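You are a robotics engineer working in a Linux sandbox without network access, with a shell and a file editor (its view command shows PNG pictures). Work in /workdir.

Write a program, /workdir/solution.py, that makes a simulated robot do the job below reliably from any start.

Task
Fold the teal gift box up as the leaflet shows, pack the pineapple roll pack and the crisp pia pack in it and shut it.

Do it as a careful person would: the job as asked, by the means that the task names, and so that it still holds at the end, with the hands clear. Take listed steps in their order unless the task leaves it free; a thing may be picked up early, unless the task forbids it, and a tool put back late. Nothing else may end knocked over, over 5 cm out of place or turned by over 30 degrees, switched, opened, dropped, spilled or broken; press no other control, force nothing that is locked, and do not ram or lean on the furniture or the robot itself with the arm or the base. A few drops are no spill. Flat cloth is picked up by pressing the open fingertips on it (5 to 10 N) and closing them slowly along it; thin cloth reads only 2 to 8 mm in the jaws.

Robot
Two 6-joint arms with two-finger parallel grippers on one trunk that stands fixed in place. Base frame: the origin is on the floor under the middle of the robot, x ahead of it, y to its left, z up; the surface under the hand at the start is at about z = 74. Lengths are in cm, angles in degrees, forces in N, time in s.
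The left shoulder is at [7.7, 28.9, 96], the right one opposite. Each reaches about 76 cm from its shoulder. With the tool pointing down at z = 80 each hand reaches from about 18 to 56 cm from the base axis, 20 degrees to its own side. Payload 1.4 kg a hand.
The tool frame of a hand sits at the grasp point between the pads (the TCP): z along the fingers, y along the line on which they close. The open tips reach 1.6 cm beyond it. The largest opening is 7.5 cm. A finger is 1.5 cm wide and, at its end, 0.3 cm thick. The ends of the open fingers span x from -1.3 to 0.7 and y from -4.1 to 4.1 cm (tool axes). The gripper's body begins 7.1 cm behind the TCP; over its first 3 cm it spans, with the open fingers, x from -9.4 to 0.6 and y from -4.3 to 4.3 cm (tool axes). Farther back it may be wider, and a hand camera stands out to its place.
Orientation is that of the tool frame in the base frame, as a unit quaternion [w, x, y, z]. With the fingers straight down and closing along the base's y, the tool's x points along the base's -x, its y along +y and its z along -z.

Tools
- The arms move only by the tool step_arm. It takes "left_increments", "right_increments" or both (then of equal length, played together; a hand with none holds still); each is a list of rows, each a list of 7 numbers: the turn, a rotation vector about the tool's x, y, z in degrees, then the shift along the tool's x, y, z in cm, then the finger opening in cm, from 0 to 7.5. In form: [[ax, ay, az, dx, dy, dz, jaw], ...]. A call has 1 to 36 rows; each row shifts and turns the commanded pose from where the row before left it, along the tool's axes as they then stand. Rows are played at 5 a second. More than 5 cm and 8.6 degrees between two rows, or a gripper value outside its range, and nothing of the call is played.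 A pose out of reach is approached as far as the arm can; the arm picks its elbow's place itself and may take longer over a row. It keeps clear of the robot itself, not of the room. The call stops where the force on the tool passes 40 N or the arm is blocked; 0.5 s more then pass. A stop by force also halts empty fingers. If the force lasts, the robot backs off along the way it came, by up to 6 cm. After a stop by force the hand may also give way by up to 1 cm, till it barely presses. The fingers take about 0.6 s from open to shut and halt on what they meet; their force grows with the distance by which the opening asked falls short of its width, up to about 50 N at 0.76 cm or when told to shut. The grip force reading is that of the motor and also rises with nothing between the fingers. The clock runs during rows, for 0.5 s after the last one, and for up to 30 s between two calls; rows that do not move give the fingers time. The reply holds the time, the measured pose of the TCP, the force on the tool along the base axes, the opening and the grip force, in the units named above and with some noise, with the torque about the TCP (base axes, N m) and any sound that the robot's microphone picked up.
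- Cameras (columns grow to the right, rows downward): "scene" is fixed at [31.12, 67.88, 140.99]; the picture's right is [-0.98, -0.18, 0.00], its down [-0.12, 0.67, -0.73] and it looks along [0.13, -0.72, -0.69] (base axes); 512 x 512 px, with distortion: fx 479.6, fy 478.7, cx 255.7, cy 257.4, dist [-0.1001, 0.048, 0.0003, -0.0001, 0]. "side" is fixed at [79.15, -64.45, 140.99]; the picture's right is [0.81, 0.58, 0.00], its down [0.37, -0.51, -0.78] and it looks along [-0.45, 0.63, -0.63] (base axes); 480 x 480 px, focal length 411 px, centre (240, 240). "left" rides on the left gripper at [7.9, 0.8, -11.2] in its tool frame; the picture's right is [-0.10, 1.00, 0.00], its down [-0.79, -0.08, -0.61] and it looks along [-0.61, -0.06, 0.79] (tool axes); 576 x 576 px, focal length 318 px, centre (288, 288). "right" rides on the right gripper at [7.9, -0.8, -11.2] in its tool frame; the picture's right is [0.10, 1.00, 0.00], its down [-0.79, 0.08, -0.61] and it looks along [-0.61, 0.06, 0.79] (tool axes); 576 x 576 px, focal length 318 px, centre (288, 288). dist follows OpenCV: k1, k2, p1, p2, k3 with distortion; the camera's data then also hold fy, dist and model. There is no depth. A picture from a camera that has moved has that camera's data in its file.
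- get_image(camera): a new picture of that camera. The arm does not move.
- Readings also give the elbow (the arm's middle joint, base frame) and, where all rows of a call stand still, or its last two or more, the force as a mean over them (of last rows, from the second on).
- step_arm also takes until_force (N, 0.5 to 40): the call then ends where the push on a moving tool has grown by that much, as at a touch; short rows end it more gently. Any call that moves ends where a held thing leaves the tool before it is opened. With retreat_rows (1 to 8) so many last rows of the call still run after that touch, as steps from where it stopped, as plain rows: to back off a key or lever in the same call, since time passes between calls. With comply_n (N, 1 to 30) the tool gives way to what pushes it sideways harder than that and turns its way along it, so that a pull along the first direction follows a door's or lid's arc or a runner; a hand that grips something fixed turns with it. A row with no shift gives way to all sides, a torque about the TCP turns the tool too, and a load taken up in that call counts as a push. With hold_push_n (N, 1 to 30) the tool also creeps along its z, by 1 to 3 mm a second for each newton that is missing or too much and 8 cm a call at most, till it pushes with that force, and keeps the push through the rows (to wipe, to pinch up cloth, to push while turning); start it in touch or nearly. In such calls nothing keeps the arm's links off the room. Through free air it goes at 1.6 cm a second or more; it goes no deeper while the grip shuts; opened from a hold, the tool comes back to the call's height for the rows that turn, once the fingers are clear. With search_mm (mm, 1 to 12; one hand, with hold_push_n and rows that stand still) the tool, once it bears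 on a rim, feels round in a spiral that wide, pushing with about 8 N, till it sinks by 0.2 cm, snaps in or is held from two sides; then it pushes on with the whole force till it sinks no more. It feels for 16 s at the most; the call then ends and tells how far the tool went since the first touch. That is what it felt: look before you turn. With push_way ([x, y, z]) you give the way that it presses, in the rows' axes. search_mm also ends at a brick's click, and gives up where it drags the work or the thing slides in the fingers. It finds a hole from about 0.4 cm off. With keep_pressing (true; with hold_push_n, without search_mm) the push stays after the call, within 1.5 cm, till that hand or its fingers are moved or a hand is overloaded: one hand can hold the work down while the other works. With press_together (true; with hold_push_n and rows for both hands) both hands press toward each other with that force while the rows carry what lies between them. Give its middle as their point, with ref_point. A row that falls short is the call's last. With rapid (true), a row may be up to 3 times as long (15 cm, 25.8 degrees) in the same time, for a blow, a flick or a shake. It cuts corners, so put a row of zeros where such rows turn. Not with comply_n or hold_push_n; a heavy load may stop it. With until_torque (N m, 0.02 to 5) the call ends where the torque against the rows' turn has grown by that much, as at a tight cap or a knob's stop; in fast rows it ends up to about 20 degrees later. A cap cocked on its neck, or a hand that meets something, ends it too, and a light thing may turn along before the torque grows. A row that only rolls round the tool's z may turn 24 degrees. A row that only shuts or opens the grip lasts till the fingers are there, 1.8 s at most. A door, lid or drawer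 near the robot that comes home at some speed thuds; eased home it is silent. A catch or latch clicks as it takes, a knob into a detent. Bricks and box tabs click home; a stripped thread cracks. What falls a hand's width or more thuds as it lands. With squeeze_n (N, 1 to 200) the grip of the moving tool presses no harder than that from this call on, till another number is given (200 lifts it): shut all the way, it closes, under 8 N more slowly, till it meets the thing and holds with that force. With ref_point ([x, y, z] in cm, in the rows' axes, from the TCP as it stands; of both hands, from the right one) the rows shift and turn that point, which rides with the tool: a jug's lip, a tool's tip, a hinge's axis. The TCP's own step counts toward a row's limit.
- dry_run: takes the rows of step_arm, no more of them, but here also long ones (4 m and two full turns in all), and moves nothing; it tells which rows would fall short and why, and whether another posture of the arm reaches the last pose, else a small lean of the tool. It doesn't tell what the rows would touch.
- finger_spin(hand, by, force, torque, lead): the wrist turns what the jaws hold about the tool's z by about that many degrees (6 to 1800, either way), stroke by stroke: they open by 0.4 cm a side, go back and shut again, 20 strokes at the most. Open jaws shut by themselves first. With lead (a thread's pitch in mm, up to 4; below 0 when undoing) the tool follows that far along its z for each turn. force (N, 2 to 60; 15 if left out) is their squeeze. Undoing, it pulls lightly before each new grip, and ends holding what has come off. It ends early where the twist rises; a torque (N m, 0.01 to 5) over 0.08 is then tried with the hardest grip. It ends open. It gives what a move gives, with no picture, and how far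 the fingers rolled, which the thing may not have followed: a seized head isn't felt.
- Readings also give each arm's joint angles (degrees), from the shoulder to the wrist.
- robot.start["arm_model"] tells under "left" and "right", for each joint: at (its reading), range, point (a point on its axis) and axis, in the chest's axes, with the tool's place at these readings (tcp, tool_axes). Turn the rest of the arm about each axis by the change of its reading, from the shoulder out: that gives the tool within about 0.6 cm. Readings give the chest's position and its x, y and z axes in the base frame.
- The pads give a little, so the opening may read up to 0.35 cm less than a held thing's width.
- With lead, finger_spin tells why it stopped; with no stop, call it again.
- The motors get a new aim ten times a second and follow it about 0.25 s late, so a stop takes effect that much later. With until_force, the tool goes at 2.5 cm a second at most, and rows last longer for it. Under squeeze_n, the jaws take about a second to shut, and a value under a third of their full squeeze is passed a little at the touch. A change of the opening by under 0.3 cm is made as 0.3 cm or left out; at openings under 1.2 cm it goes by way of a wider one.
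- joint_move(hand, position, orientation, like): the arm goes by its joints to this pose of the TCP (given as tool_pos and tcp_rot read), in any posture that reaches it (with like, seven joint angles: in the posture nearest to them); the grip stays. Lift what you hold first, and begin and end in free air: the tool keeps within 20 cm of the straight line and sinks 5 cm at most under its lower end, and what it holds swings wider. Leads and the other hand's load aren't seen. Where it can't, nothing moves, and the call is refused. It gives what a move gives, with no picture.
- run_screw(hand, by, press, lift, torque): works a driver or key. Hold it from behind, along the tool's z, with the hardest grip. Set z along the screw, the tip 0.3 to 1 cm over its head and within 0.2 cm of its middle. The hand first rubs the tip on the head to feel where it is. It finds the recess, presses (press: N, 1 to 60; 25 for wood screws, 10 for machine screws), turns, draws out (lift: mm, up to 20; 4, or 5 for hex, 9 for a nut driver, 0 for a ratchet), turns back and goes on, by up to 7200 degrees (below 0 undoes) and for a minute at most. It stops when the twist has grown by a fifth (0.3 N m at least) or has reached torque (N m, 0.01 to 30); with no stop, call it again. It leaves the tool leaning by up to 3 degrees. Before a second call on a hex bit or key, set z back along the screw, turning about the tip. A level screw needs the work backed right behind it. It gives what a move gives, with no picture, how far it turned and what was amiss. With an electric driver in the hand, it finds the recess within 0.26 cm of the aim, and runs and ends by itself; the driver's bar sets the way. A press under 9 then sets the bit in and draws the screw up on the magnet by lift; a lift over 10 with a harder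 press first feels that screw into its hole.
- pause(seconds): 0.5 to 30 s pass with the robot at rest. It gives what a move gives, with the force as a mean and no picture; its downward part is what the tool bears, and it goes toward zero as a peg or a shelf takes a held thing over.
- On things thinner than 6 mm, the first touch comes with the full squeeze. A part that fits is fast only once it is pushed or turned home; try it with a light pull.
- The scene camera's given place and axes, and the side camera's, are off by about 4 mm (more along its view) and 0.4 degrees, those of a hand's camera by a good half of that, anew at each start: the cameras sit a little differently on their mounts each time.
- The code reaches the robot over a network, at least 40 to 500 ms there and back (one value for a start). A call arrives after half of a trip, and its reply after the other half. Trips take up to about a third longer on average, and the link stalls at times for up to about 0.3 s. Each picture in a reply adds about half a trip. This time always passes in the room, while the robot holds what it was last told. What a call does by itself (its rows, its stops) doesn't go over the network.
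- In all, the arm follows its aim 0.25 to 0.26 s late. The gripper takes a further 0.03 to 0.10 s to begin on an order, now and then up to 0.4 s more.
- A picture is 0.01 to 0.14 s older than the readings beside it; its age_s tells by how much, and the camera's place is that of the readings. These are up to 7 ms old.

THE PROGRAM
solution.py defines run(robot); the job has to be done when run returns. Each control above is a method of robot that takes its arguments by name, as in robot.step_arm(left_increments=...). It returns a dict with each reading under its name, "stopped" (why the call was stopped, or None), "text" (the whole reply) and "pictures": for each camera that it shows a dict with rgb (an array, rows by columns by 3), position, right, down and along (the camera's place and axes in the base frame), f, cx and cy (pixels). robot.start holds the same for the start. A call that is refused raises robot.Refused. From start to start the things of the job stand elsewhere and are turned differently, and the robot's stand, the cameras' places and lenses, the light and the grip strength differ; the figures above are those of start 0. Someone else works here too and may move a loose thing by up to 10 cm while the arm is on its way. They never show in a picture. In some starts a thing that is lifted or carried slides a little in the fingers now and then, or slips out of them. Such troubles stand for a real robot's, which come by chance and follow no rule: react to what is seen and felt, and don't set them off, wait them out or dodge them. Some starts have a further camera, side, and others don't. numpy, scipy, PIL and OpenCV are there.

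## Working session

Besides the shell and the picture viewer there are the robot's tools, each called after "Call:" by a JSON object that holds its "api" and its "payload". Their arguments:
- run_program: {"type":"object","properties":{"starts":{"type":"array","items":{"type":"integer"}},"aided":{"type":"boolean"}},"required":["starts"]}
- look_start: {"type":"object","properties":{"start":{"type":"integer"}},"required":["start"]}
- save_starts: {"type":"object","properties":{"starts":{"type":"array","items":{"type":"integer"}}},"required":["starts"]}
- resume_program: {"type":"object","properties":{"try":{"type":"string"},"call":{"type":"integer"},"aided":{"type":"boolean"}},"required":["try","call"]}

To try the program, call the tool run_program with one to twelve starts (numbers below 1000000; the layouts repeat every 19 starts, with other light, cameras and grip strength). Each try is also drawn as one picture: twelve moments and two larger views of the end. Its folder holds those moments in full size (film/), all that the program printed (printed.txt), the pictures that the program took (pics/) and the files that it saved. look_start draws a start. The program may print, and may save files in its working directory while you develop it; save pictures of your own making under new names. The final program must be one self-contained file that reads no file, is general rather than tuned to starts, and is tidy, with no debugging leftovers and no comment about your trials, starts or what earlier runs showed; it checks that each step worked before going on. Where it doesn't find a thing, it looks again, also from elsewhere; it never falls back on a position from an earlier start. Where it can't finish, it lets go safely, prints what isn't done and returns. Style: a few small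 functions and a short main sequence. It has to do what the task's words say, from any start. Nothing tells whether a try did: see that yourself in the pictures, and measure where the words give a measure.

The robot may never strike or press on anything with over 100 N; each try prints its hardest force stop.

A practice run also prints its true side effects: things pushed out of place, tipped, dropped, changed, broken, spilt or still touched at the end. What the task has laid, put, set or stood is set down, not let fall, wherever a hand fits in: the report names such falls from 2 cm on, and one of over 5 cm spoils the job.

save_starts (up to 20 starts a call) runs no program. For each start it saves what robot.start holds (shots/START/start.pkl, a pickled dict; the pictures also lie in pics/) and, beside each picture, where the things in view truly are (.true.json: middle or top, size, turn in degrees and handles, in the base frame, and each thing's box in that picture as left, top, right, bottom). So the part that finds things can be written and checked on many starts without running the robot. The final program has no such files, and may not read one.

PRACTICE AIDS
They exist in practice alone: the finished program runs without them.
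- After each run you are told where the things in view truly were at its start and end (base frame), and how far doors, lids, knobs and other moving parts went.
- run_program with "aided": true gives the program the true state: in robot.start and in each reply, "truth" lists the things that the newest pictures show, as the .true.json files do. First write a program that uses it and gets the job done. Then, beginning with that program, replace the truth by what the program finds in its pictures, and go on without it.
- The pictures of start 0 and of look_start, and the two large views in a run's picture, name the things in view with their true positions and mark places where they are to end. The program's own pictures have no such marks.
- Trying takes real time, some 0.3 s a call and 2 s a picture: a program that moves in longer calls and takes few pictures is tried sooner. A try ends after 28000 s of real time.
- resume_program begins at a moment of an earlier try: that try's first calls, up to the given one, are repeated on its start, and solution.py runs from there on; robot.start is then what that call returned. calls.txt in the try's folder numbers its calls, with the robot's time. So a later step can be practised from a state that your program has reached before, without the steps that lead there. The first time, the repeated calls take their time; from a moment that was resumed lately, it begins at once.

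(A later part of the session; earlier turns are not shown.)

View /tmp/scenes.png

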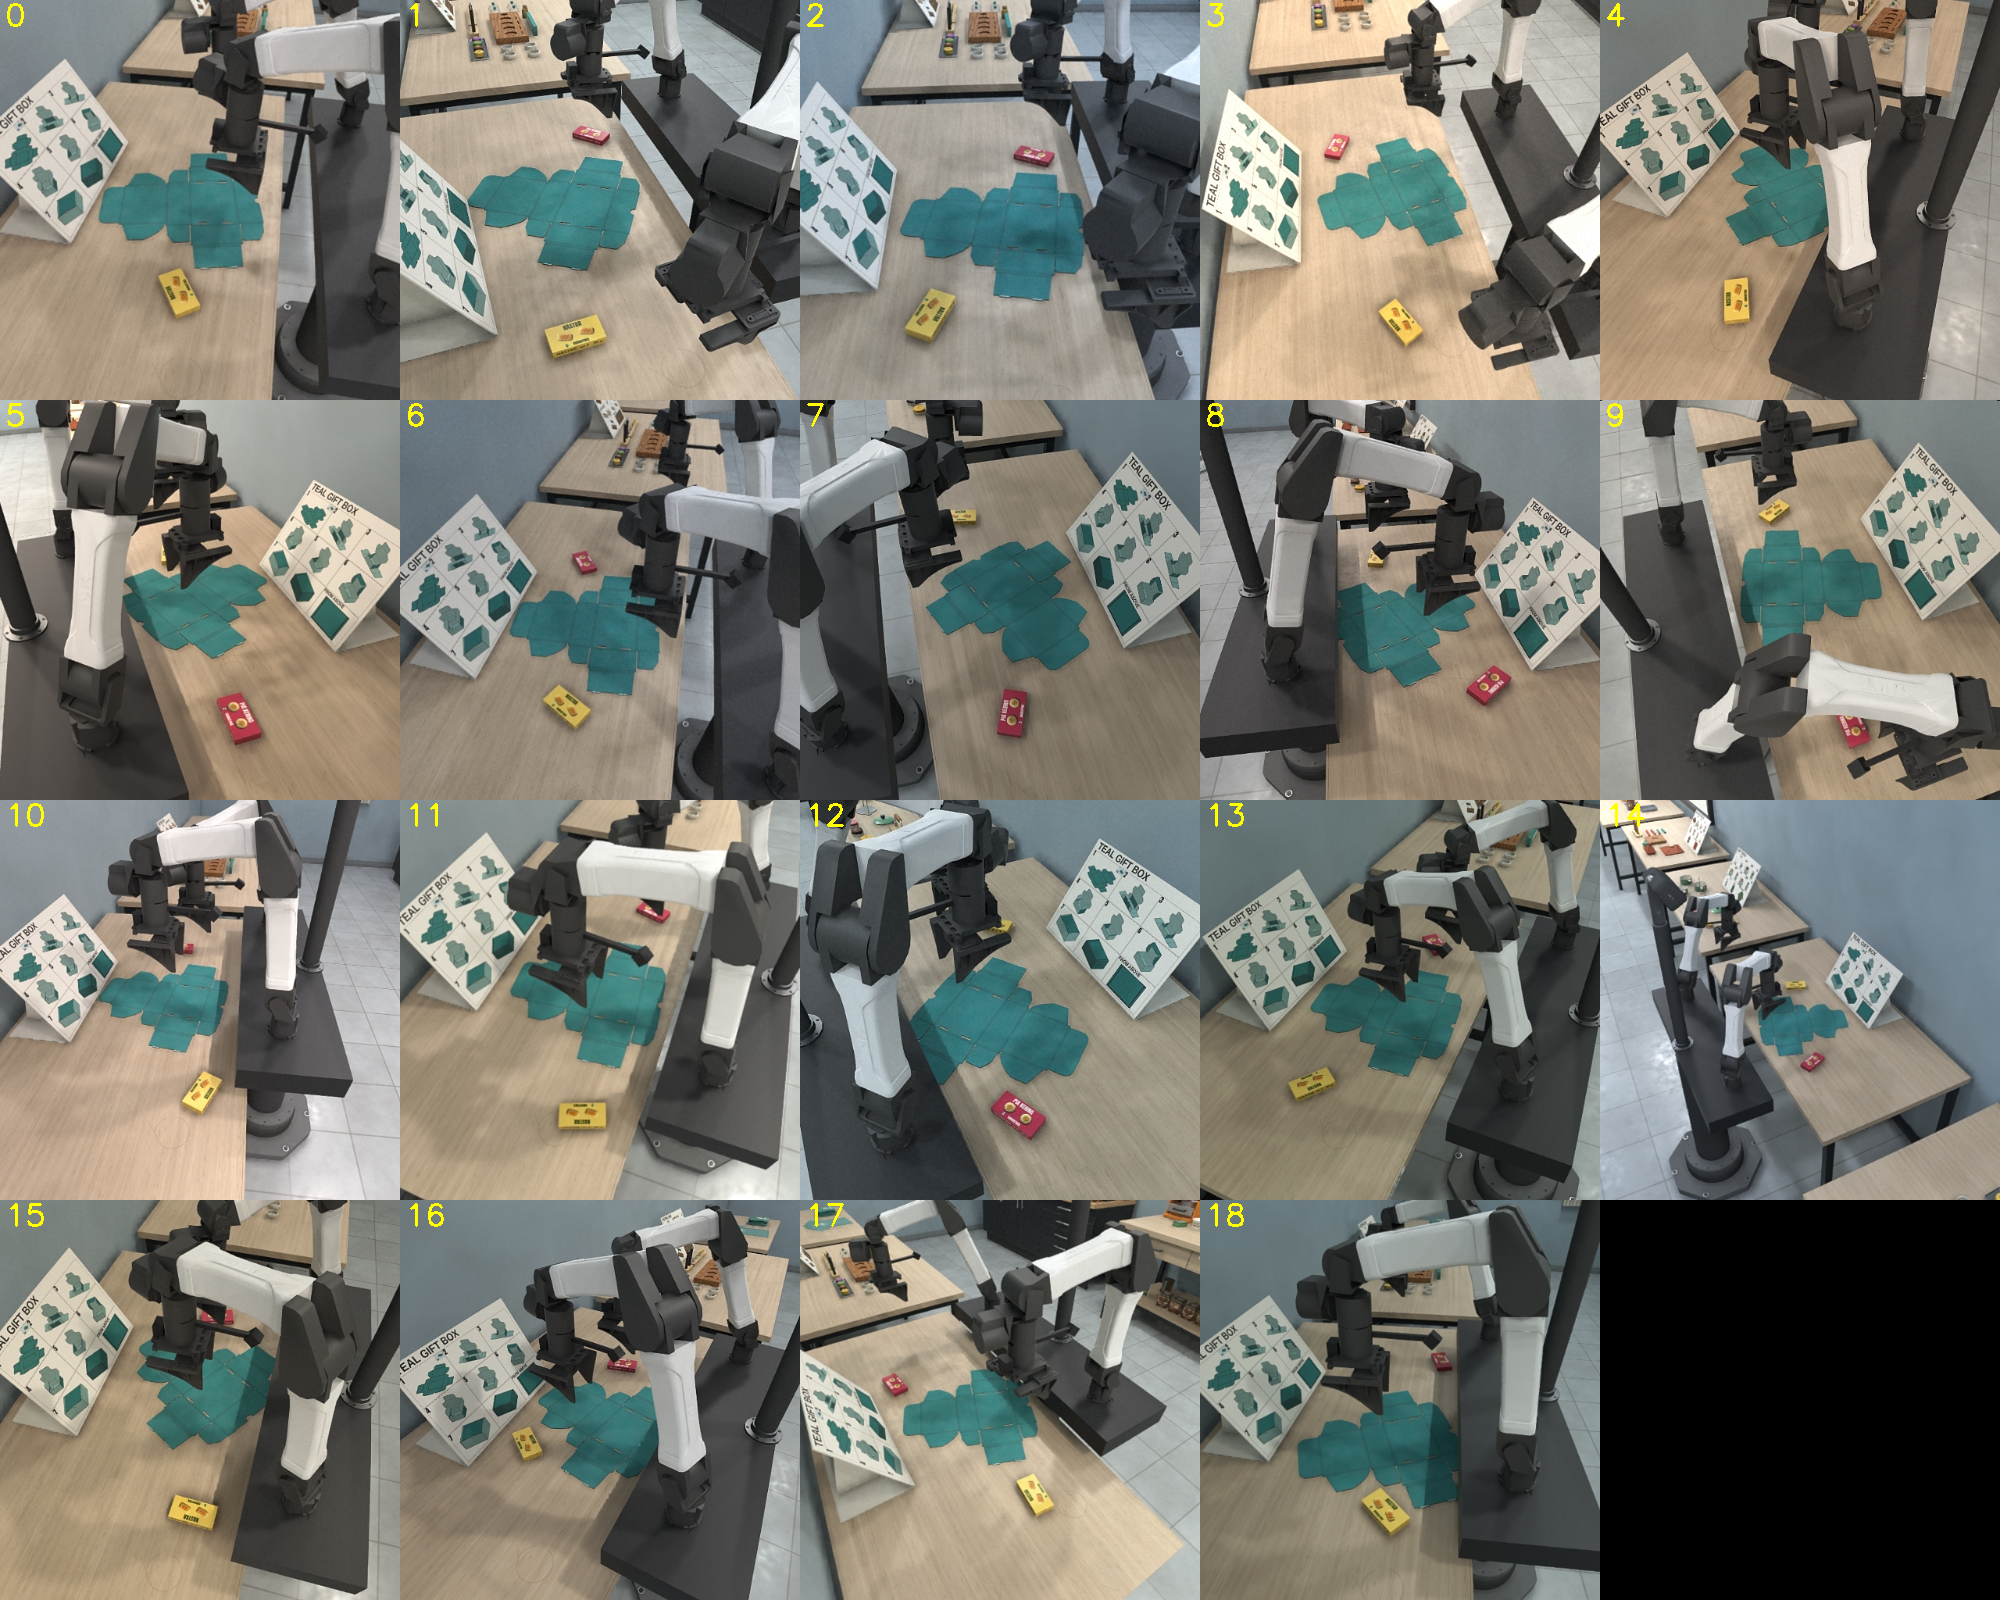

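```bash
cd /workdir; python3 -c "
import cv2,numpy as np
a=cv2.imread('shots/7/pics/000_scene.png'); b=cv2.imread('shots/12/pics/000_scene.png')
cv2.imwrite('/tmp/a.png',np.hstack([cv2.resize(a[60:340,320:512],None,fx=4,fy=4,interpolation=cv2.INTER_CUBIC),cv2.resize(b[30:310,300:512],None,fx=4,fy=4,interpolation=cv2.INTER_CUBIC)]))
ims=[cv2.imread(f'shots/{s}/pics/000_{c}.png') for s,c in [(0,'left'),(0,'right'),(4,'left'),(16,'left'),(13,'left'),(15,'right')]]
cv2.imwrite('/tmp/b.png',np.vstack([np.hstack(ims[:3]),np.hstack(ims[3:])]))
"
```

```text
(no output)
```

View /tmp/a.png

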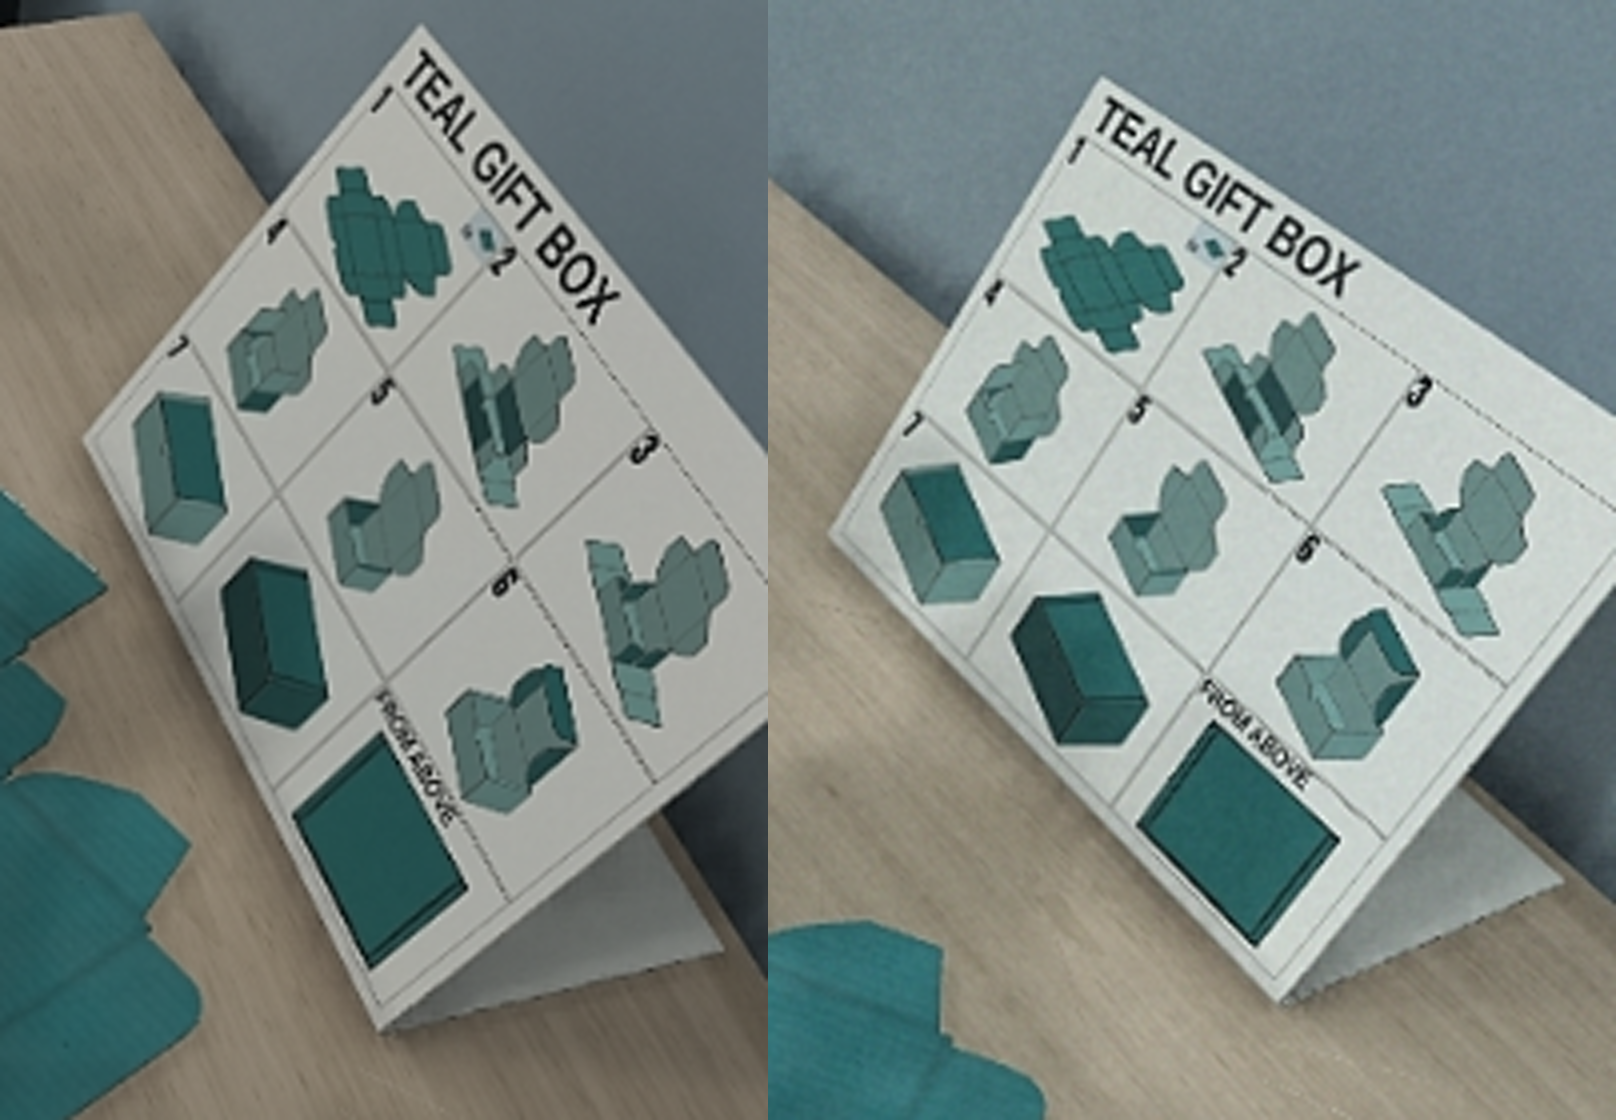

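View /tmp/b.png

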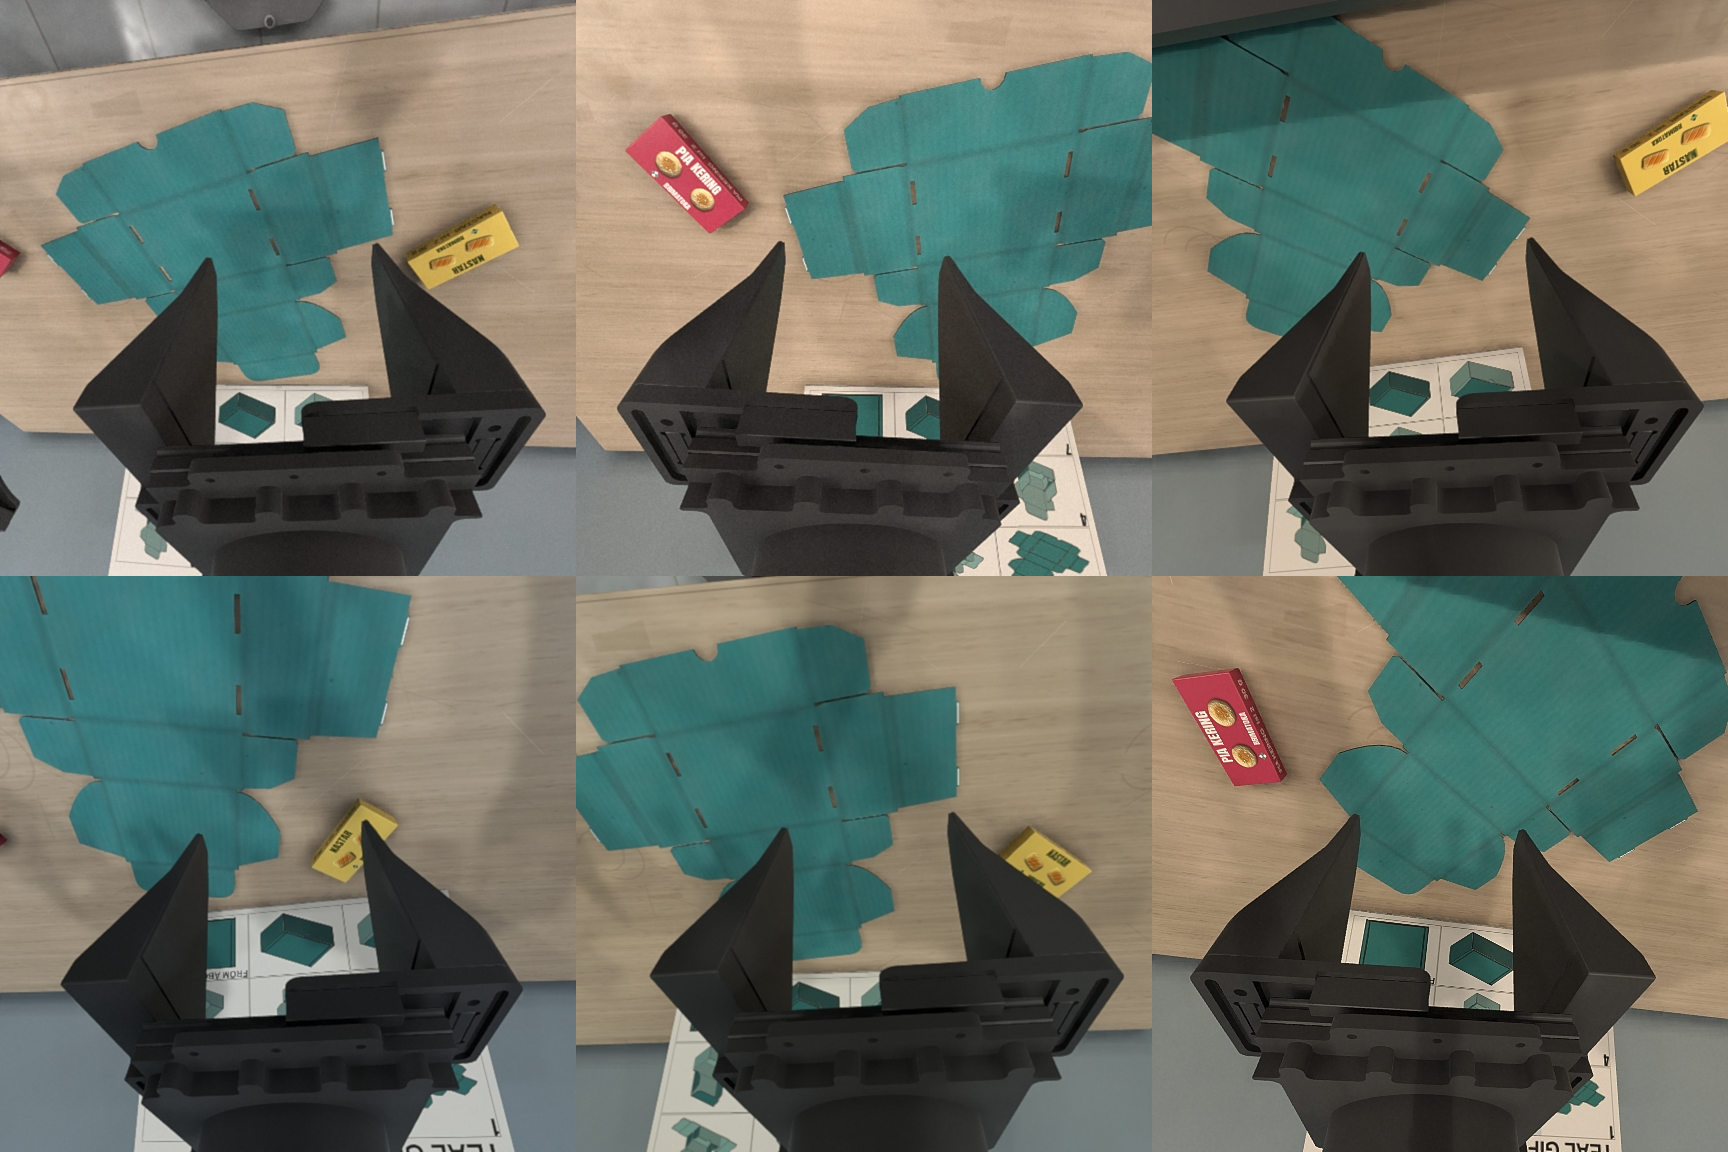

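```bash
mkdir -p /workdir/dev; cd /workdir; pip list 2>/dev/null; which gcc g++ cc clang; cat > dev/base0.py <<'E'
import numpy as np, cv2, pickle, os, time
from scipy.spatial.transform import Rotation as Rot

def qmat(q): return Rot.from_quat([q[1],q[2],q[3],q[0]]).as_matrix()
def pose(r,h):
    T=np.eye(4); T[:3,:3]=qmat(r[h+'_tcp_rot']); T[:3,3]=r[h+'_tool_pos']; return T
def rx(a): return Rot.from_euler('x',a,degrees=True).as_matrix()
def ry(a): return Rot.from_euler('y',a,degrees=True).as_matrix()
def rz(a): return Rot.from_euler('z',a,degrees=True).as_matrix()
DOWN=np.diag([-1.,1,-1])
def mk(R,p):
    T=np.eye(4); T[:3,:3]=R; T[:3,3]=p; return T
def rows(A,B,jaw,step=3.,turn=7.,n=None):
    rv=Rot.from_matrix(A[:3,:3].T@B[:3,:3]).as_rotvec(degrees=True); d=B[:3,3]-A[:3,3]
    n=n or max(1,int(np.ceil(max(np.linalg.norm(d)/step,np.linalg.norm(rv)/turn))))
    out=[]
    for i in range(n):
        R=A[:3,:3]@Rot.from_rotvec(rv*i/n,degrees=True).as_matrix()
        out.append([*map(float,rv/n),*map(float,R.T@d/n),jaw])
    return out
E
cat dev/base0.py > solution.py; cat >> solution.py <<'E'
def run(robot):
    print(os.getcwd(), os.listdir('.'), os.path.exists('/workdir/dev'))
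    print([m for m in dir(robot) if not m.startswith('_')])
    r=robot.start
    print(r.keys())
    for t in r.get('truth',[]): print(t)
    def go(h,T,jaw=7.5):
        nonlocal r
        t0=time.time()
        r=robot.step_arm(**{h+'_increments':rows(pose(r,h),T,jaw)})
        print('want',T[:3,3],'got',r[h+'_tool_pos'],r[h+'_tcp_rot'],r['stopped'],time.time()-t0, list(r['pictures']))
    go('right',mk(DOWN,[30,-35,100]))
    print(r['text'])
    go('left',mk(ry(-25)@DOWN,[52,2,100]))
    robot.get_image(camera='left')
    go('left',mk(ry(-50)@DOWN,[58,2,104]))
    robot.get_image(camera='left')
    go('left',mk(ry(-75)@DOWN,[60,2,108]))
    robot.get_image(camera='left')
    go('left',mk(ry(0)@DOWN,[50,2,100]))
    robot.get_image(camera='left')
    go('left',mk(ry(15)@DOWN,[48,2,95]),0)
    p=robot.get_image(camera='left')
    print(p.keys(), p['text'])
    for t in p.get('truth',[]): print(t)
    for i in range(3):
        r=robot.step_arm(left_increments=[[0,0,0,0,0,0,0]]); print(r['left_tool_pos'],r['clock'])
    for i in range(4):
        r=robot.step_arm(left_increments=[[0,0,0,0.2,0,0,0]]); print(r['left_tool_pos'],r['clock'])
    d=robot.dry_run(left_increments=[[0,0,0,0,0,10,0]]); print(d)
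E
```

```text
which: no gcc in (/usr/local/sbin:/usr/local/bin:/usr/sbin:/usr/bin:/sbin:/bin)
which: no g++ in (/usr/local/sbin:/usr/local/bin:/usr/sbin:/usr/bin:/sbin:/bin)
which: no cc in (/usr/local/sbin:/usr/local/bin:/usr/sbin:/usr/bin:/sbin:/bin)
which: no clang in (/usr/local/sbin:/usr/local/bin:/usr/sbin:/usr/bin:/sbin:/bin)
```

Call:
{"api": "run_program", "payload": {"starts": [0], "aided": true}}

```text
start 0: the program ran to its end; ended at 14 s after 19 calls; force stops 0; side effects: none; picture: runs/002_start0/film.png
truly, at the start (base frame, cm): teal gift box middle [40.6, -2.6, 74.1], turned -77.0 degrees; pineapple roll pack middle [43.1, 26.3, 74.9], turned -55.0 degrees; teal gift box inside top [41.0, -2.5, 74.3], turned -77.0 degrees; crisp pia pack middle [38.5, -33.0, 74.9], turned 35.0 degrees; teal gift box right front ear middle [34.4, -14.9, 74.1], turned to -0.0 degrees (shut 90.0, open 0.0); teal gift box left front ear middle [29.7, 5.8, 74.1], turned to -0.0 degrees (shut 90.0, open 0.0); teal gift box left wall top middle [37.3, 11.8, 74.1], turned to 0.0 degrees (shut 90.0, open 0.0); teal gift box right outer wall middle [43.1, -13.7, 74.1], turned to -0.0 degrees (shut 90.0, open 0.0); teal gift box left outer wall middle [38.1, 8.5, 74.1], turned to -0.0 degrees (shut 90.0, open 0.0); teal gift box left inner wall middle [36.6, 15.0, 74.1], turned to 0.0 degrees (shut 90.0, open 0.0); teal gift box right wall top middle [43.9, -17.0, 74.1], turned to 0.0 degrees (shut 90.0, open 0.0); teal gift box right inner wall middle [44.6, -20.3, 74.1], turned to 0.0 degrees (shut 90.0, open 0.0); teal gift box front wall middle [31.9, -4.6, 74.1], turned to 0.0 degrees (shut 90.0, open 0.0); teal gift box right back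 ear middle [51.6, -11.0, 74.1], turned to 0.0 degrees (shut 90.0, open 0.0); teal gift box left back ear middle [46.9, 9.7, 74.1], turned to 0.0 degrees (shut 90.0, open 0.0); teal gift box back wall middle [49.4, -0.6, 74.1], turned to -0.0 degrees (shut 90.0, open 0.0)
truly, at the end (base frame, cm): teal gift box middle [40.6, -2.6, 74.1], turned -77.0 degrees; pineapple roll pack middle [43.1, 26.3, 74.9], turned -55.0 degrees; teal gift box inside top [41.0, -2.5, 74.3], turned -77.0 degrees; crisp pia pack middle [38.5, -33.0, 74.9], turned 35.0 degrees; teal gift box lid middle [57.9, 1.3, 74.1], turned to -0.0 degrees (shut 90.0, open 0.0); teal gift box tuck flap middle [66.1, 3.2, 74.1], turned to -0.0 degrees (shut 90.0, open 0.0); teal gift box back wall middle [49.4, -0.6, 74.1], turned to -0.0 degrees (shut 90.0, open 0.0); teal gift box right lid wing middle [60.1, -7.9, 74.1], turned to 0.0 degrees (shut 90.0, open 0.0); teal gift box left lid wing middle [55.9, 10.6, 74.1], turned to 0.0 degrees (shut 90.0, open 0.0); gift box leaflet middle [80.5, -3.1, 87.3], turned -90.0 degrees; teal gift box right back ear middle [51.6, -11.0, 74.1], turned to 0.0 degrees (shut 90.0, open 0.0); teal gift box left back ear middle [46.9, 9.7, 74.1], turned to 0.0 degrees (shut 90.0, open 0.0); teal gift box right front ear middle [34.4, -14.9, 74.1], turned to -0.0 degrees (shut 90.0, open 0.0); teal gift box right inner wall middle [44.6, -20.3, 74.1], turned to 0.0 degrees (shut 90.0, open 0.0); teal gift box right wall top middle [43.9, -17.0, 74.1], turned to 0.0 degrees (shut 90.0, open 0.0); teal gift box right outer wall middle [43.1, -13.7, 74.1], turned to -0.0 degrees (shut 90.0, open 0.0)
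truly, parts that move: teal gift box right front ear turns from 90 (shut) to 0 (open) degrees: -0 at the start, -0 to -0 on the way, -0 at the end; teal gift box left front ear turns from 90 (shut) to 0 (open) degrees: -0 at the start, -0 to -0 on the way, -0 at the end; teal gift box left wall top turns from 90 (shut) to 0 (open) degrees: 0 at the start, 0 to 0 on the way, 0 at the end; teal gift box right outer wall turns from 90 (shut) to 0 (open) degrees: -0 at the start, -0 to -0 on the way, -0 at the end; teal gift box left outer wall turns from 90 (shut) to 0 (open) degrees: -0 at the start, -0 to -0 on the way, -0 at the end; teal gift box left inner wall turns from 90 (shut) to 0 (open) degrees: 0 at the start, 0 to 0 on the way, 0 at the end; teal gift box right wall top turns from 90 (shut) to 0 (open) degrees: 0 at the start, 0 to 0 on the way, 0 at the end; teal gift box right inner wall turns from 90 (shut) to 0 (open) degrees: 0 at the start, 0 to 0 on the way, 0 at the end
 'size': [10.0, 5.2, 1.8], 'yaw': 35.0, 'tilt': 0, 'foot_top_z': [74.0, 75.8]}, {'name': 'teal gift box lid', 'centre': [57.9, 1.3, 74.1], 'moves': 'turns', 'axis': [0.22, -0.98, 0.0], 'pivot': [52.3, 0.0, 74.1], 'now': -0.0, 'shut_open': [90.0, 0.0]}, {'name': 'teal gift box tuck flap', 'centre': [66.1, 3.2, 74.1], 'handles': [[68.0, 3.6, 74.1]], 'moves': 'turns', 'axis': [0.22, -0.98, 0.0], 'pivot': [63.5, 2.6, 74.1], 'now': -0.0, 'shut_open': [90.0, 0.0]}, {'name': 'teal gift box back wall', 'centre': [49.4, -0.6, 74.1], 'moves': 'turns', 'axis': [0.22, -0.98, 0.0], 'pivot': [46.4, -1.3, 74.1], 'now': -0.0, 'shut_open': [90.0, 0.0]}, {'name': 'teal gift box right lid wing', 'centre': [60.1, -7.9, 74.1], 'handles': [[61.8, -9.7, 74.1]], 'moves': 'turns', 'axis': [-0.98, -0.22, 0.0],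 'pivot': [59.4, -5.7, 74.1], 'now': 0.0, 'shut_open': [90.0, 0.0]}, {'name': 'teal gift box left lid wing', 'centre': [55.9, 10.6, 74.1], 'handles': [[56.6, 12.9, 74.1]], 'moves': 'turns', 'axis': [0.98, 0.22, 0.0], 'pivot': [56.2, 8.3, 74.1], 'now': 0.0, 'shut_open': [90.0, 0.0]}, {'name': 'gift box leaflet', 'centre': [80.5, -3.1, 87.3], 'size': [42.0, 19.3, 26.5], 'yaw': -90.0, 'tilt': 0, 'foot_top_z': [74.0, 100.5]}, {'name': 'teal gift box right back ear', 'centre': [51.6, -11.0, 74.1], 'handles': [[51.7, -13.1, 74.1]], 'moves': 'turns', 'axis': [-0.98, -0.22, 0.0], 'pivot': [51.2, -8.4, 74.1], 'now': 0.0, 'shut_open': [90.0, 0.0]}, {'name': 'teal gift box left back ear', 'centre': [46.9, 9.7, 74.1], 'handles': [[46.0, 11.6, 74.1]], 'moves': 'turns', 'axis': [0.98, 0.22, 0.0], 'pivot': [47.6, 7.2, 74.1], 'now': 0.0, 'shut_open': [90.0, 0.0]}, {'name': 'teal gift box right front ear', 'centre': [34.4, -14.9, 74.1], 'handles': [[35.2, -16.9, 74.1]], 'moves': 'turns', 'axis': [-0.98, -0.22, 0.0], 'pivot': [33.6, -12.4, 74.1], 'now': -0.0, 'shut_open': [90.0, 0.0]}, {'name': 'teal gift box right inner wall', 'centre': [44.6, -20.3, 74.1], 'handles': [[45.1, -22.5, 74.1]], 'moves': 'turns', 'axis': [-0.98, -0.22, 0.0], 'pivot': [44.0, -17.4, 74.1], 'now': 0.0, 'shut_open': [90.0, 0.0]}, {'name': 'teal gift box right wall top', 'centre': [43.9, -17.0, 74.1], 'moves': 'turns', 'axis': [-0.98, -0.22, 0.0], 'pivot': [43.8, -16.7, 74.1], 'now': 0.0, 'shut_open': [90.0, 0.0]}, {'name': 'teal gift box right outer wall', 'centre': [43.1, -13.7, 74.1], 'moves': 'turns', 'axis': [-0.98, -0.22, 0.0], 'pivot': [42.5, -10.7, 74.1], 'now': -0.0, 'shut_open': [90.0, 0.0]}], 'pictures': {}}
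```

```bash
cd /workdir; ls runs/002_start0 runs/002_start0/*/; cat runs/002_start0/calls.txt | cut -c1-200; grep -v "^{'name" runs/002_start0/printed.txt | cut -c1-900
```

```text
runs/002_start0:
calls.txt
film
film.png
pics
printed.txt
solution.py

runs/002_start0/film/:
00_0s.png
01_0s.png
02_6s.png
03_6s.png
04_6s.png
05_6s.png
06_11s.png
07_11s.png
08_11s.png
09_11s.png
10_14s.png
11_14s.png

runs/002_start0/pics/:
000_left.json
000_left.png
000_right.json
000_right.png
000_scene.json
000_scene.png
000_side.json
000_side.png
003_left.json
003_left.png
006_left.json
006_left.png
008_left.json
008_left.png
010_left.json
010_left.png
012_left.json
012_left.png
1 2.0 s step_arm
2 3.9 s step_arm
3 4.0 s get_image
4 5.6 s step_arm
5 5.6 s get_image
6 6.5 s step_arm
7 6.6 s get_image
8 7.6 s step_arm
9 7.6 s get_image
10 8.9 s step_arm
11 8.9 s get_image
12 9.7 s step_arm
13 10.5 s step_arm
14 11.2 s step_arm
15 12.1 s step_arm
16 12.8 s step_arm
17 13.6 s step_arm
18 14.3 s step_arm
19 14.4 s dry_run
/workdir/runs/002_start0 ['.link', 'solution.py', 'printed.txt', 'pics'] True
['Refused', 'start']
dict_keys(['stopped', 'text', 'clock', 'left_tool_pos', 'left_tcp_rot', 'left_contact_force', 'left_wrist_torque', 'left_width', 'left_gripper_force', 'left_joint angles', 'left_elbow', 'right_tool_pos', 'right_tcp_rot', 'right_contact_force', 'right_wrist_torque', 'right_width', 'right_gripper_force', 'right_joint angles', 'right_elbow', 'chest position', 'chest axes', 'truth', 'pictures', 'arm_model'])
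want [ 30. -35. 100.] got [30.71, -34.72, 99.82] [0.006, 0.015, 1.0, 0.0] None 0.8780219554901123 []
clock: 2.0
left_tool_pos: [30.81, 11.4, 95.03]
left_tcp_rot: [-0.012, 0.006, 1.0, 0.003]
left_contact_force: [0.1, -1.2, -0.4]
left_wrist_torque: [0.01, -0.02, 0.02]
left_width: 7.51
left_gripper_force: 0.1
left_joint angles: [32.3, 17.9, 0.0, 90.9, 72.6, 89.5, 31.6]
left_elbow: [14.52, 24.6, 121.1]
right_tool_pos: [30.71, -34.72, 99.82]
right_tcp_rot: [0.006, 0.015, 1.0, 0.0]
right_contact_force: [3.0, -0.2, 1.9]
right_wrist_torque: [0.08, -0.05, -0.06]
right_width: 7.51
right_gripper_force: 0.0
right_joint angles: [-9.5, 4.4, 0.0, 95.8, 79.1, 89.9, -7.8]
right_elbow: [9.99, -30.7, 122.3]
right joints allow a turn about the tool's z of: [130.0, -110.0]
chest position: [-0.01, 0.0, 95.99]
chest axes: [[1.0, 0.0, 0.0], [0.0, 1.0, 0.0], [0.0, 0.0, 1.0]]
want [ 52.   2. 100.] got [47.97, 3.23, 99.49] [0.183, -0.003, 0.983, -0.018] None 0.8629844188690186 []
want [ 58.   2. 104.] got [57.3, 2.0, 103.91] [0.408, 0.003, 0.913, -0.001] None 0.6716527938842773 []
want [ 60.   2. 108.] got [57.78, 1.93, 104.43] [0.419, 0.005, 0.908, 0.002] None 0.3698303699493408 []
want [ 50.   2. 100.] got [57.53, 2.09, 102.37] [0.398, 0.011, 0.917, 0.017] None 0.4302539825439453 []
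want [48.  2. 95.] got [57.62, 2.46, 101.84] [0.388, 0.015, 0.921, 0.02] None 0.553396463394165 []
dict_keys(['stopped', 'text', 'taken', 'truth', 'pictures']) taken
[57.63, 2.46, 101.84] 9.7
[57.63, 2.46, 101.84] 10.5
[57.63, 2.46, 101.84] 11.2
[57.43, 2.2, 103.84] 12.1
[57.07, 2.46, 101.48] 12.8
[56.94, 2.55, 100.58] 13.6
[56.9, 2.58, 100.56] 14.3
{'stopped': None, 'text': "left hand would fall short: row 1 (row 1: the arm can't take that pose from this posture; short by 7.0 cm and 0.0 degrees; no clear posture reaches the last pose from here; it does with the tool turned by [-7.0, -10.0, -8.0] degrees about the base axes)", 'left hand would fall short': "row 1 (row 1: the arm can't take that pose from this posture; short by 7.0 cm and 0.0 degrees; no clear posture reaches the last pose from here; it does with the tool turned by [-7.0, -10.0, -8.0] degrees about the base axes)", 'truth': [{'name': 'teal gift box', 'centre': [40.6, -2.6, 74.1], 'size': [16.6, 11.8, 0.3], 'yaw': -77.0, 'tilt': 0, 'foot_top_z': [74.0, 74.3]}, {'name': 'pineapple roll pack', 'centre': [43.1, 26.3, 74.9], 'size': [10.0, 5.2, 1.8], 'yaw': -55.0, 'tilt': 0, 'foot_top_z': [74.0, 75.8]}, {'name': 'teal gift box inside', 'top': [41.0, -2.5, 74.3], 'size': [
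```

```bash
cd /workdir; python3 -c "
import cv2,numpy as np
ims=[cv2.rotate(cv2.imread(f'runs/002_start0/pics/{s}_left.png'),cv2.ROTATE_180) for s in ['003','006']]
cv2.imwrite('/tmp/b.png',cv2.resize(np.hstack(ims),None,fx=1.6,fy=1.6,interpolation=cv2.INTER_CUBIC))
"
```

```text
(no output)
```

View /tmp/b.png

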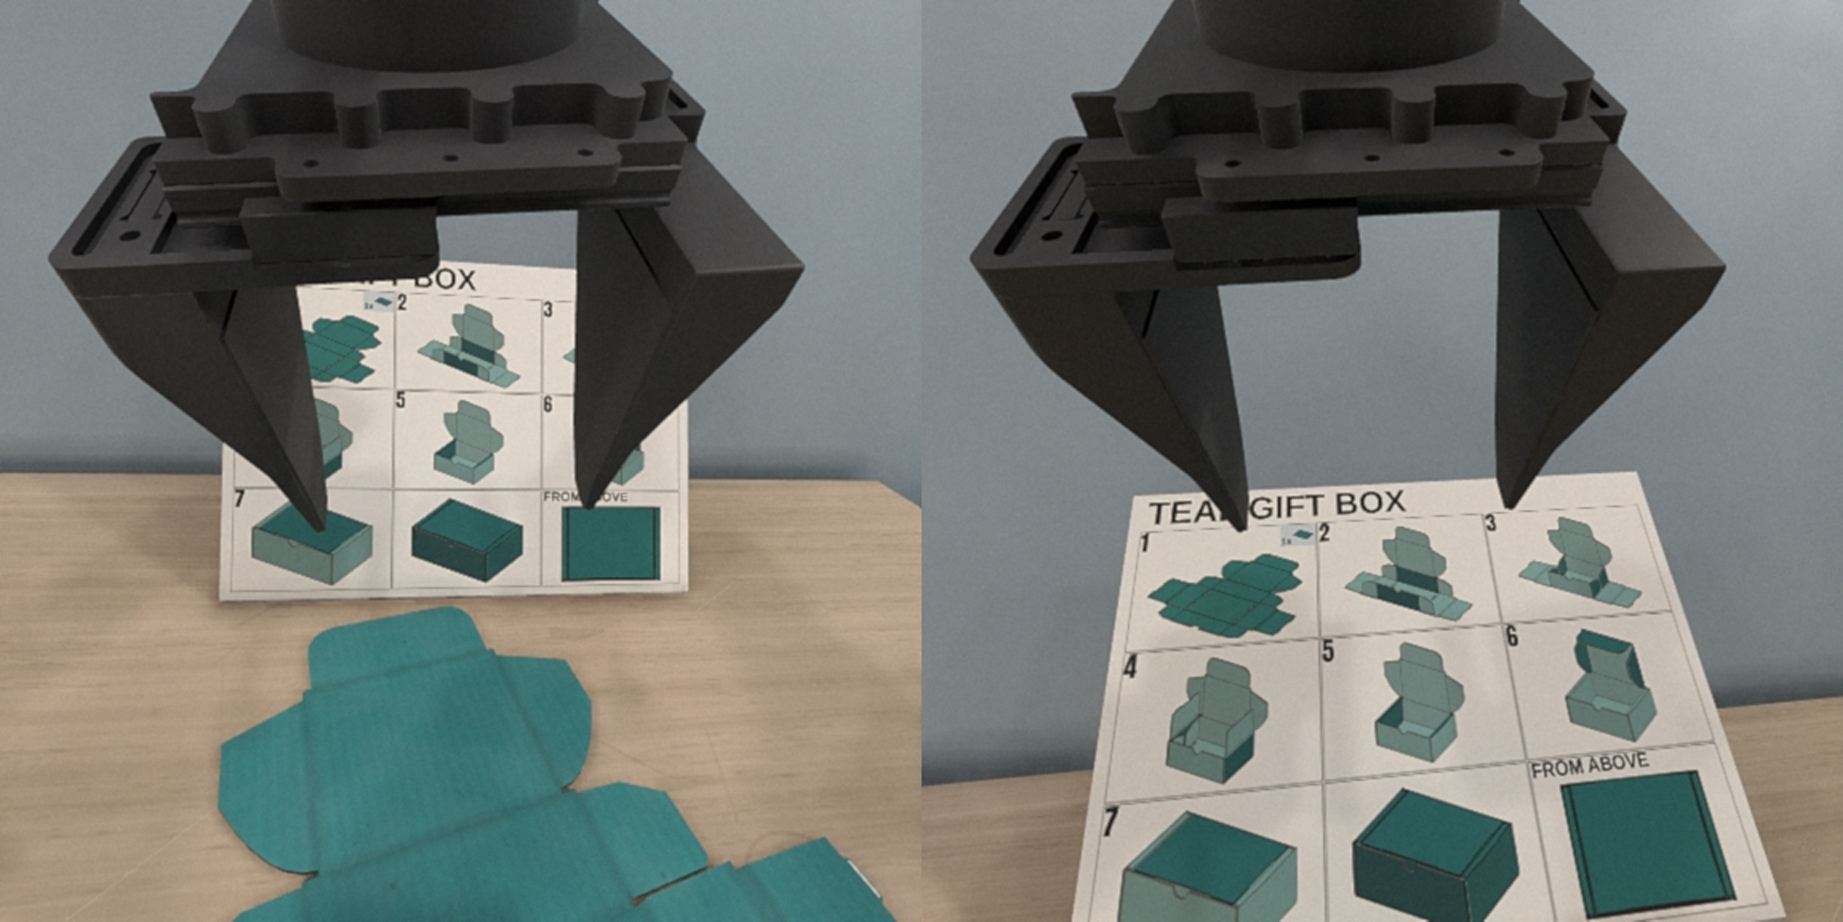

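View /workdir/runs/002_start0/film.png

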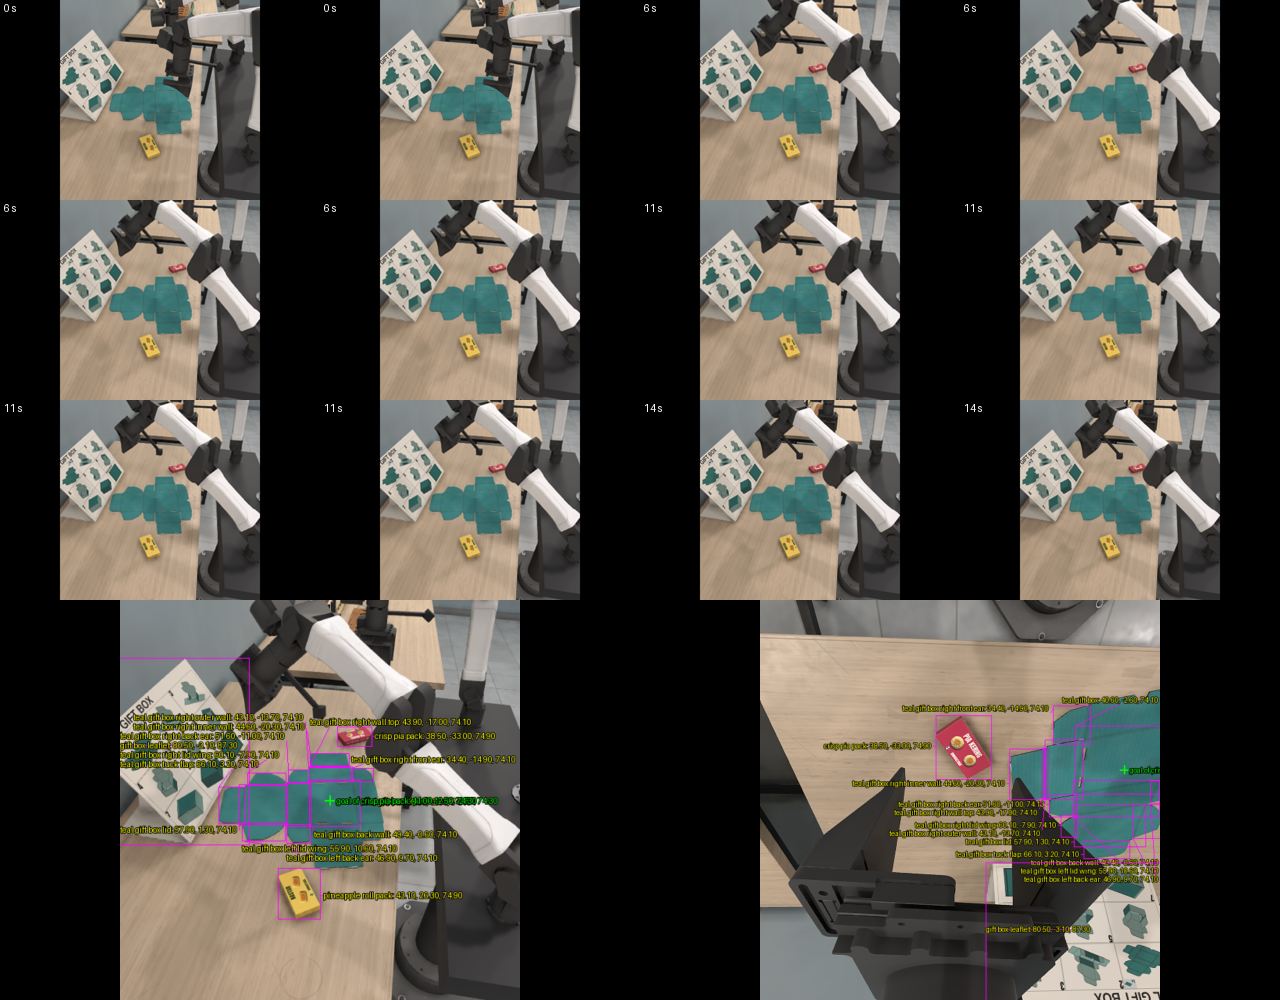

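```bash
cd /workdir; cat > dev/rect.py <<'E'
import json,pickle,numpy as np,cv2,sys
sys.path.insert(0,'/workdir/dev')
def proj(c,P):
    d=P-np.array(c['position']); z=d@np.array(c['along'])
    x=d@np.array(c['right'])/z; y=d@np.array(c['down'])/z
    if 'dist' in c:
        k1,k2,p1,p2,k3=c['dist']; r2=x*x+y*y; k=1+k1*r2+k2*r2**2+k3*r2**3
        x,y=x*k+2*p1*x*y+p2*(r2+2*x*x), y*k+p1*(r2+2*y*y)+2*p2*x*y
    return np.stack([c['f']*x+c['cx'],c.get('fy',c['f'])*y+c['cy']],-1)
def rect(c,cen,yaw,z=74.3,s=20,X=(-15,34),Y=(-24,24)):
    xs=np.arange(X[1],X[0],-1/s); ys=np.arange(Y[1],Y[0],-1/s)
    gx,gy=np.meshgrid(xs,ys,indexing='ij'); a=np.radians(yaw)
    P=np.stack([cen[0]+gx*np.cos(a)-gy*np.sin(a),cen[1]+gx*np.sin(a)+gy*np.cos(a),0*gx+z],-1)
    uv=proj(c,P).astype(np.float32)
    return cv2.remap(c['rgb'],uv[...,0]-.5,uv[...,1]-.5,cv2.INTER_CUBIC)
if __name__=='__main__':
    ims=[]
    for s,cam in [(7,'scene'),(3,'scene')]:
        d=pickle.load(open(f'shots/{s}/start.pkl','rb'))
        b=json.load(open(f'shots/{s}/pics/000_scene.true.json'))['things'][0]
        im=rect(d['pictures'][cam],b['centre'],b['yaw']+90)[...,::-1].copy()
        for x in range(-15,35,5): cv2.line(im,(0,(34-x)*20),(15,(34-x)*20),(0,0,255)); cv2.putText(im,str(x),(17,(34-x)*20+4),0,.4,(0,0,255))
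        for y in range(-20,25,5): cv2.line(im,((24-y)*20,0),((24-y)*20,15),(0,0,255)); cv2.putText(im,str(y),((24-y)*20-5,28),0,.4,(0,0,255))
        ims.append(im)
    cv2.imwrite('/tmp/a.png',np.hstack(ims))
E
python3 dev/rect.py; python3 -c "
import cv2,numpy as np
a=cv2.rotate(cv2.imread('runs/002_start0/pics/006_left.png'),cv2.ROTATE_180)
cv2.imwrite('/tmp/b.png',cv2.resize(a[300:576,100:540],None,fx=3.5,fy=3.5,interpolation=cv2.INTER_CUBIC))
"; python3 - <<'E'
import pickle,json,glob
for s in range(19):
    allt={}
    for f in glob.glob(f'/workdir/shots/{s}/pics/*.true.json'):
        for x in json.load(open(f))['things']: allt[x['name']]=x
    if s in (0,7): print(list(allt))
    if 'gift box leaflet' in allt: print(s,allt['gift box leaflet'])
for s in (1,2): print(pickle.load(open(f'/workdir/shots/{s}/start.pkl','rb'))['arm_model']['left'])
E
```

```text
['teal gift box', 'pineapple roll pack', 'teal gift box inside', 'crisp pia pack', 'teal gift box right front ear', 'teal gift box left front ear', 'teal gift box left wall top', 'teal gift box right outer wall', 'teal gift box left outer wall', 'teal gift box left inner wall', 'teal gift box right wall top', 'teal gift box right inner wall', 'teal gift box front wall', 'teal gift box right back ear', 'teal gift box left back ear', 'teal gift box back wall']
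['teal gift box', 'pineapple roll pack', 'teal gift box inside', 'crisp pia pack', 'teal gift box right front ear', 'teal gift box front wall', 'teal gift box right inner wall', 'teal gift box right wall top', 'teal gift box right outer wall', 'teal gift box right back ear', 'teal gift box left front ear', 'teal gift box right lid wing', 'teal gift box left outer wall', 'teal gift box back wall', 'teal gift box left wall top', 'teal gift box lid']
{'at': [-37.89, 24.44, 0.0, 81.02, 73.82, 90.45, -37.25], 'range': [[-148.0, 173.0], [-88.0, 118.0], [0.0, 0.0], [2.0, 175.0], [-88.0, 88.0], [2.0, 178.0], [-118.0, 118.0]], 'point': [[6.0, 30.0, -4.09], [7.58, 31.23, 0.0], [7.58, 31.23, 0.0], [16.2, 37.93, 24.03], [36.1, 53.42, 23.29], [39.29, 55.9, 15.94], [36.19, 53.53, 12.36]], 'axis': [[0.0, 0.0, -1.0], [-0.6141, 0.7892, 0.0], [0.0, 0.0, 0.0], [-0.6141, 0.7892, 0.0], [-0.6141, 0.7892, 0.0], [0.7891, 0.6141, 0.0126], [-0.0051, -0.0139, 0.9999]], 'slides': [False, False, False, False, False, False, False], 'tcp': [31.86, 53.66, -0.77], 'tool_axes': [[-0.9999, -0.0111, -0.0053], [-0.0112, 0.9998, 0.0139], [0.0051, 0.0139, -0.9999]]}
{'at': [-45.48, 4.29, 0.0, 100.95, 74.62, 90.39, -44.89], 'range': [[-148.0, 173.0], [-88.0, 118.0], [0.0, 0.0], [2.0, 175.0], [-88.0, 88.0], [2.0, 178.0], [-118.0, 118.0]], 'point': [[6.0, 30.0, -4.09], [7.4, 31.42, 0.0], [7.4, 31.42, 0.0], [8.79, 32.83, 26.33], [26.47, 50.81, 25.67], [29.25, 53.64, 18.28], [26.47, 50.85, 14.75]], 'axis': [[0.0, 0.0, -1.0], [-0.713, 0.7012, 0.0], [0.0, 0.0, 0.0], [-0.713, 0.7012, 0.0], [-0.713, 0.7012, 0.0], [0.7012, 0.713, 0.0025], [0.0031, -0.0065, 1.0]], 'slides': [False, False, False, False, False, False, False], 'tcp': [22.03, 50.89, 1.66], 'tool_axes': [[-0.9999, -0.0103, 0.0031], [-0.0103, 0.9999, 0.0066],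 [-0.0031, 0.0065, -1.0]]}
```

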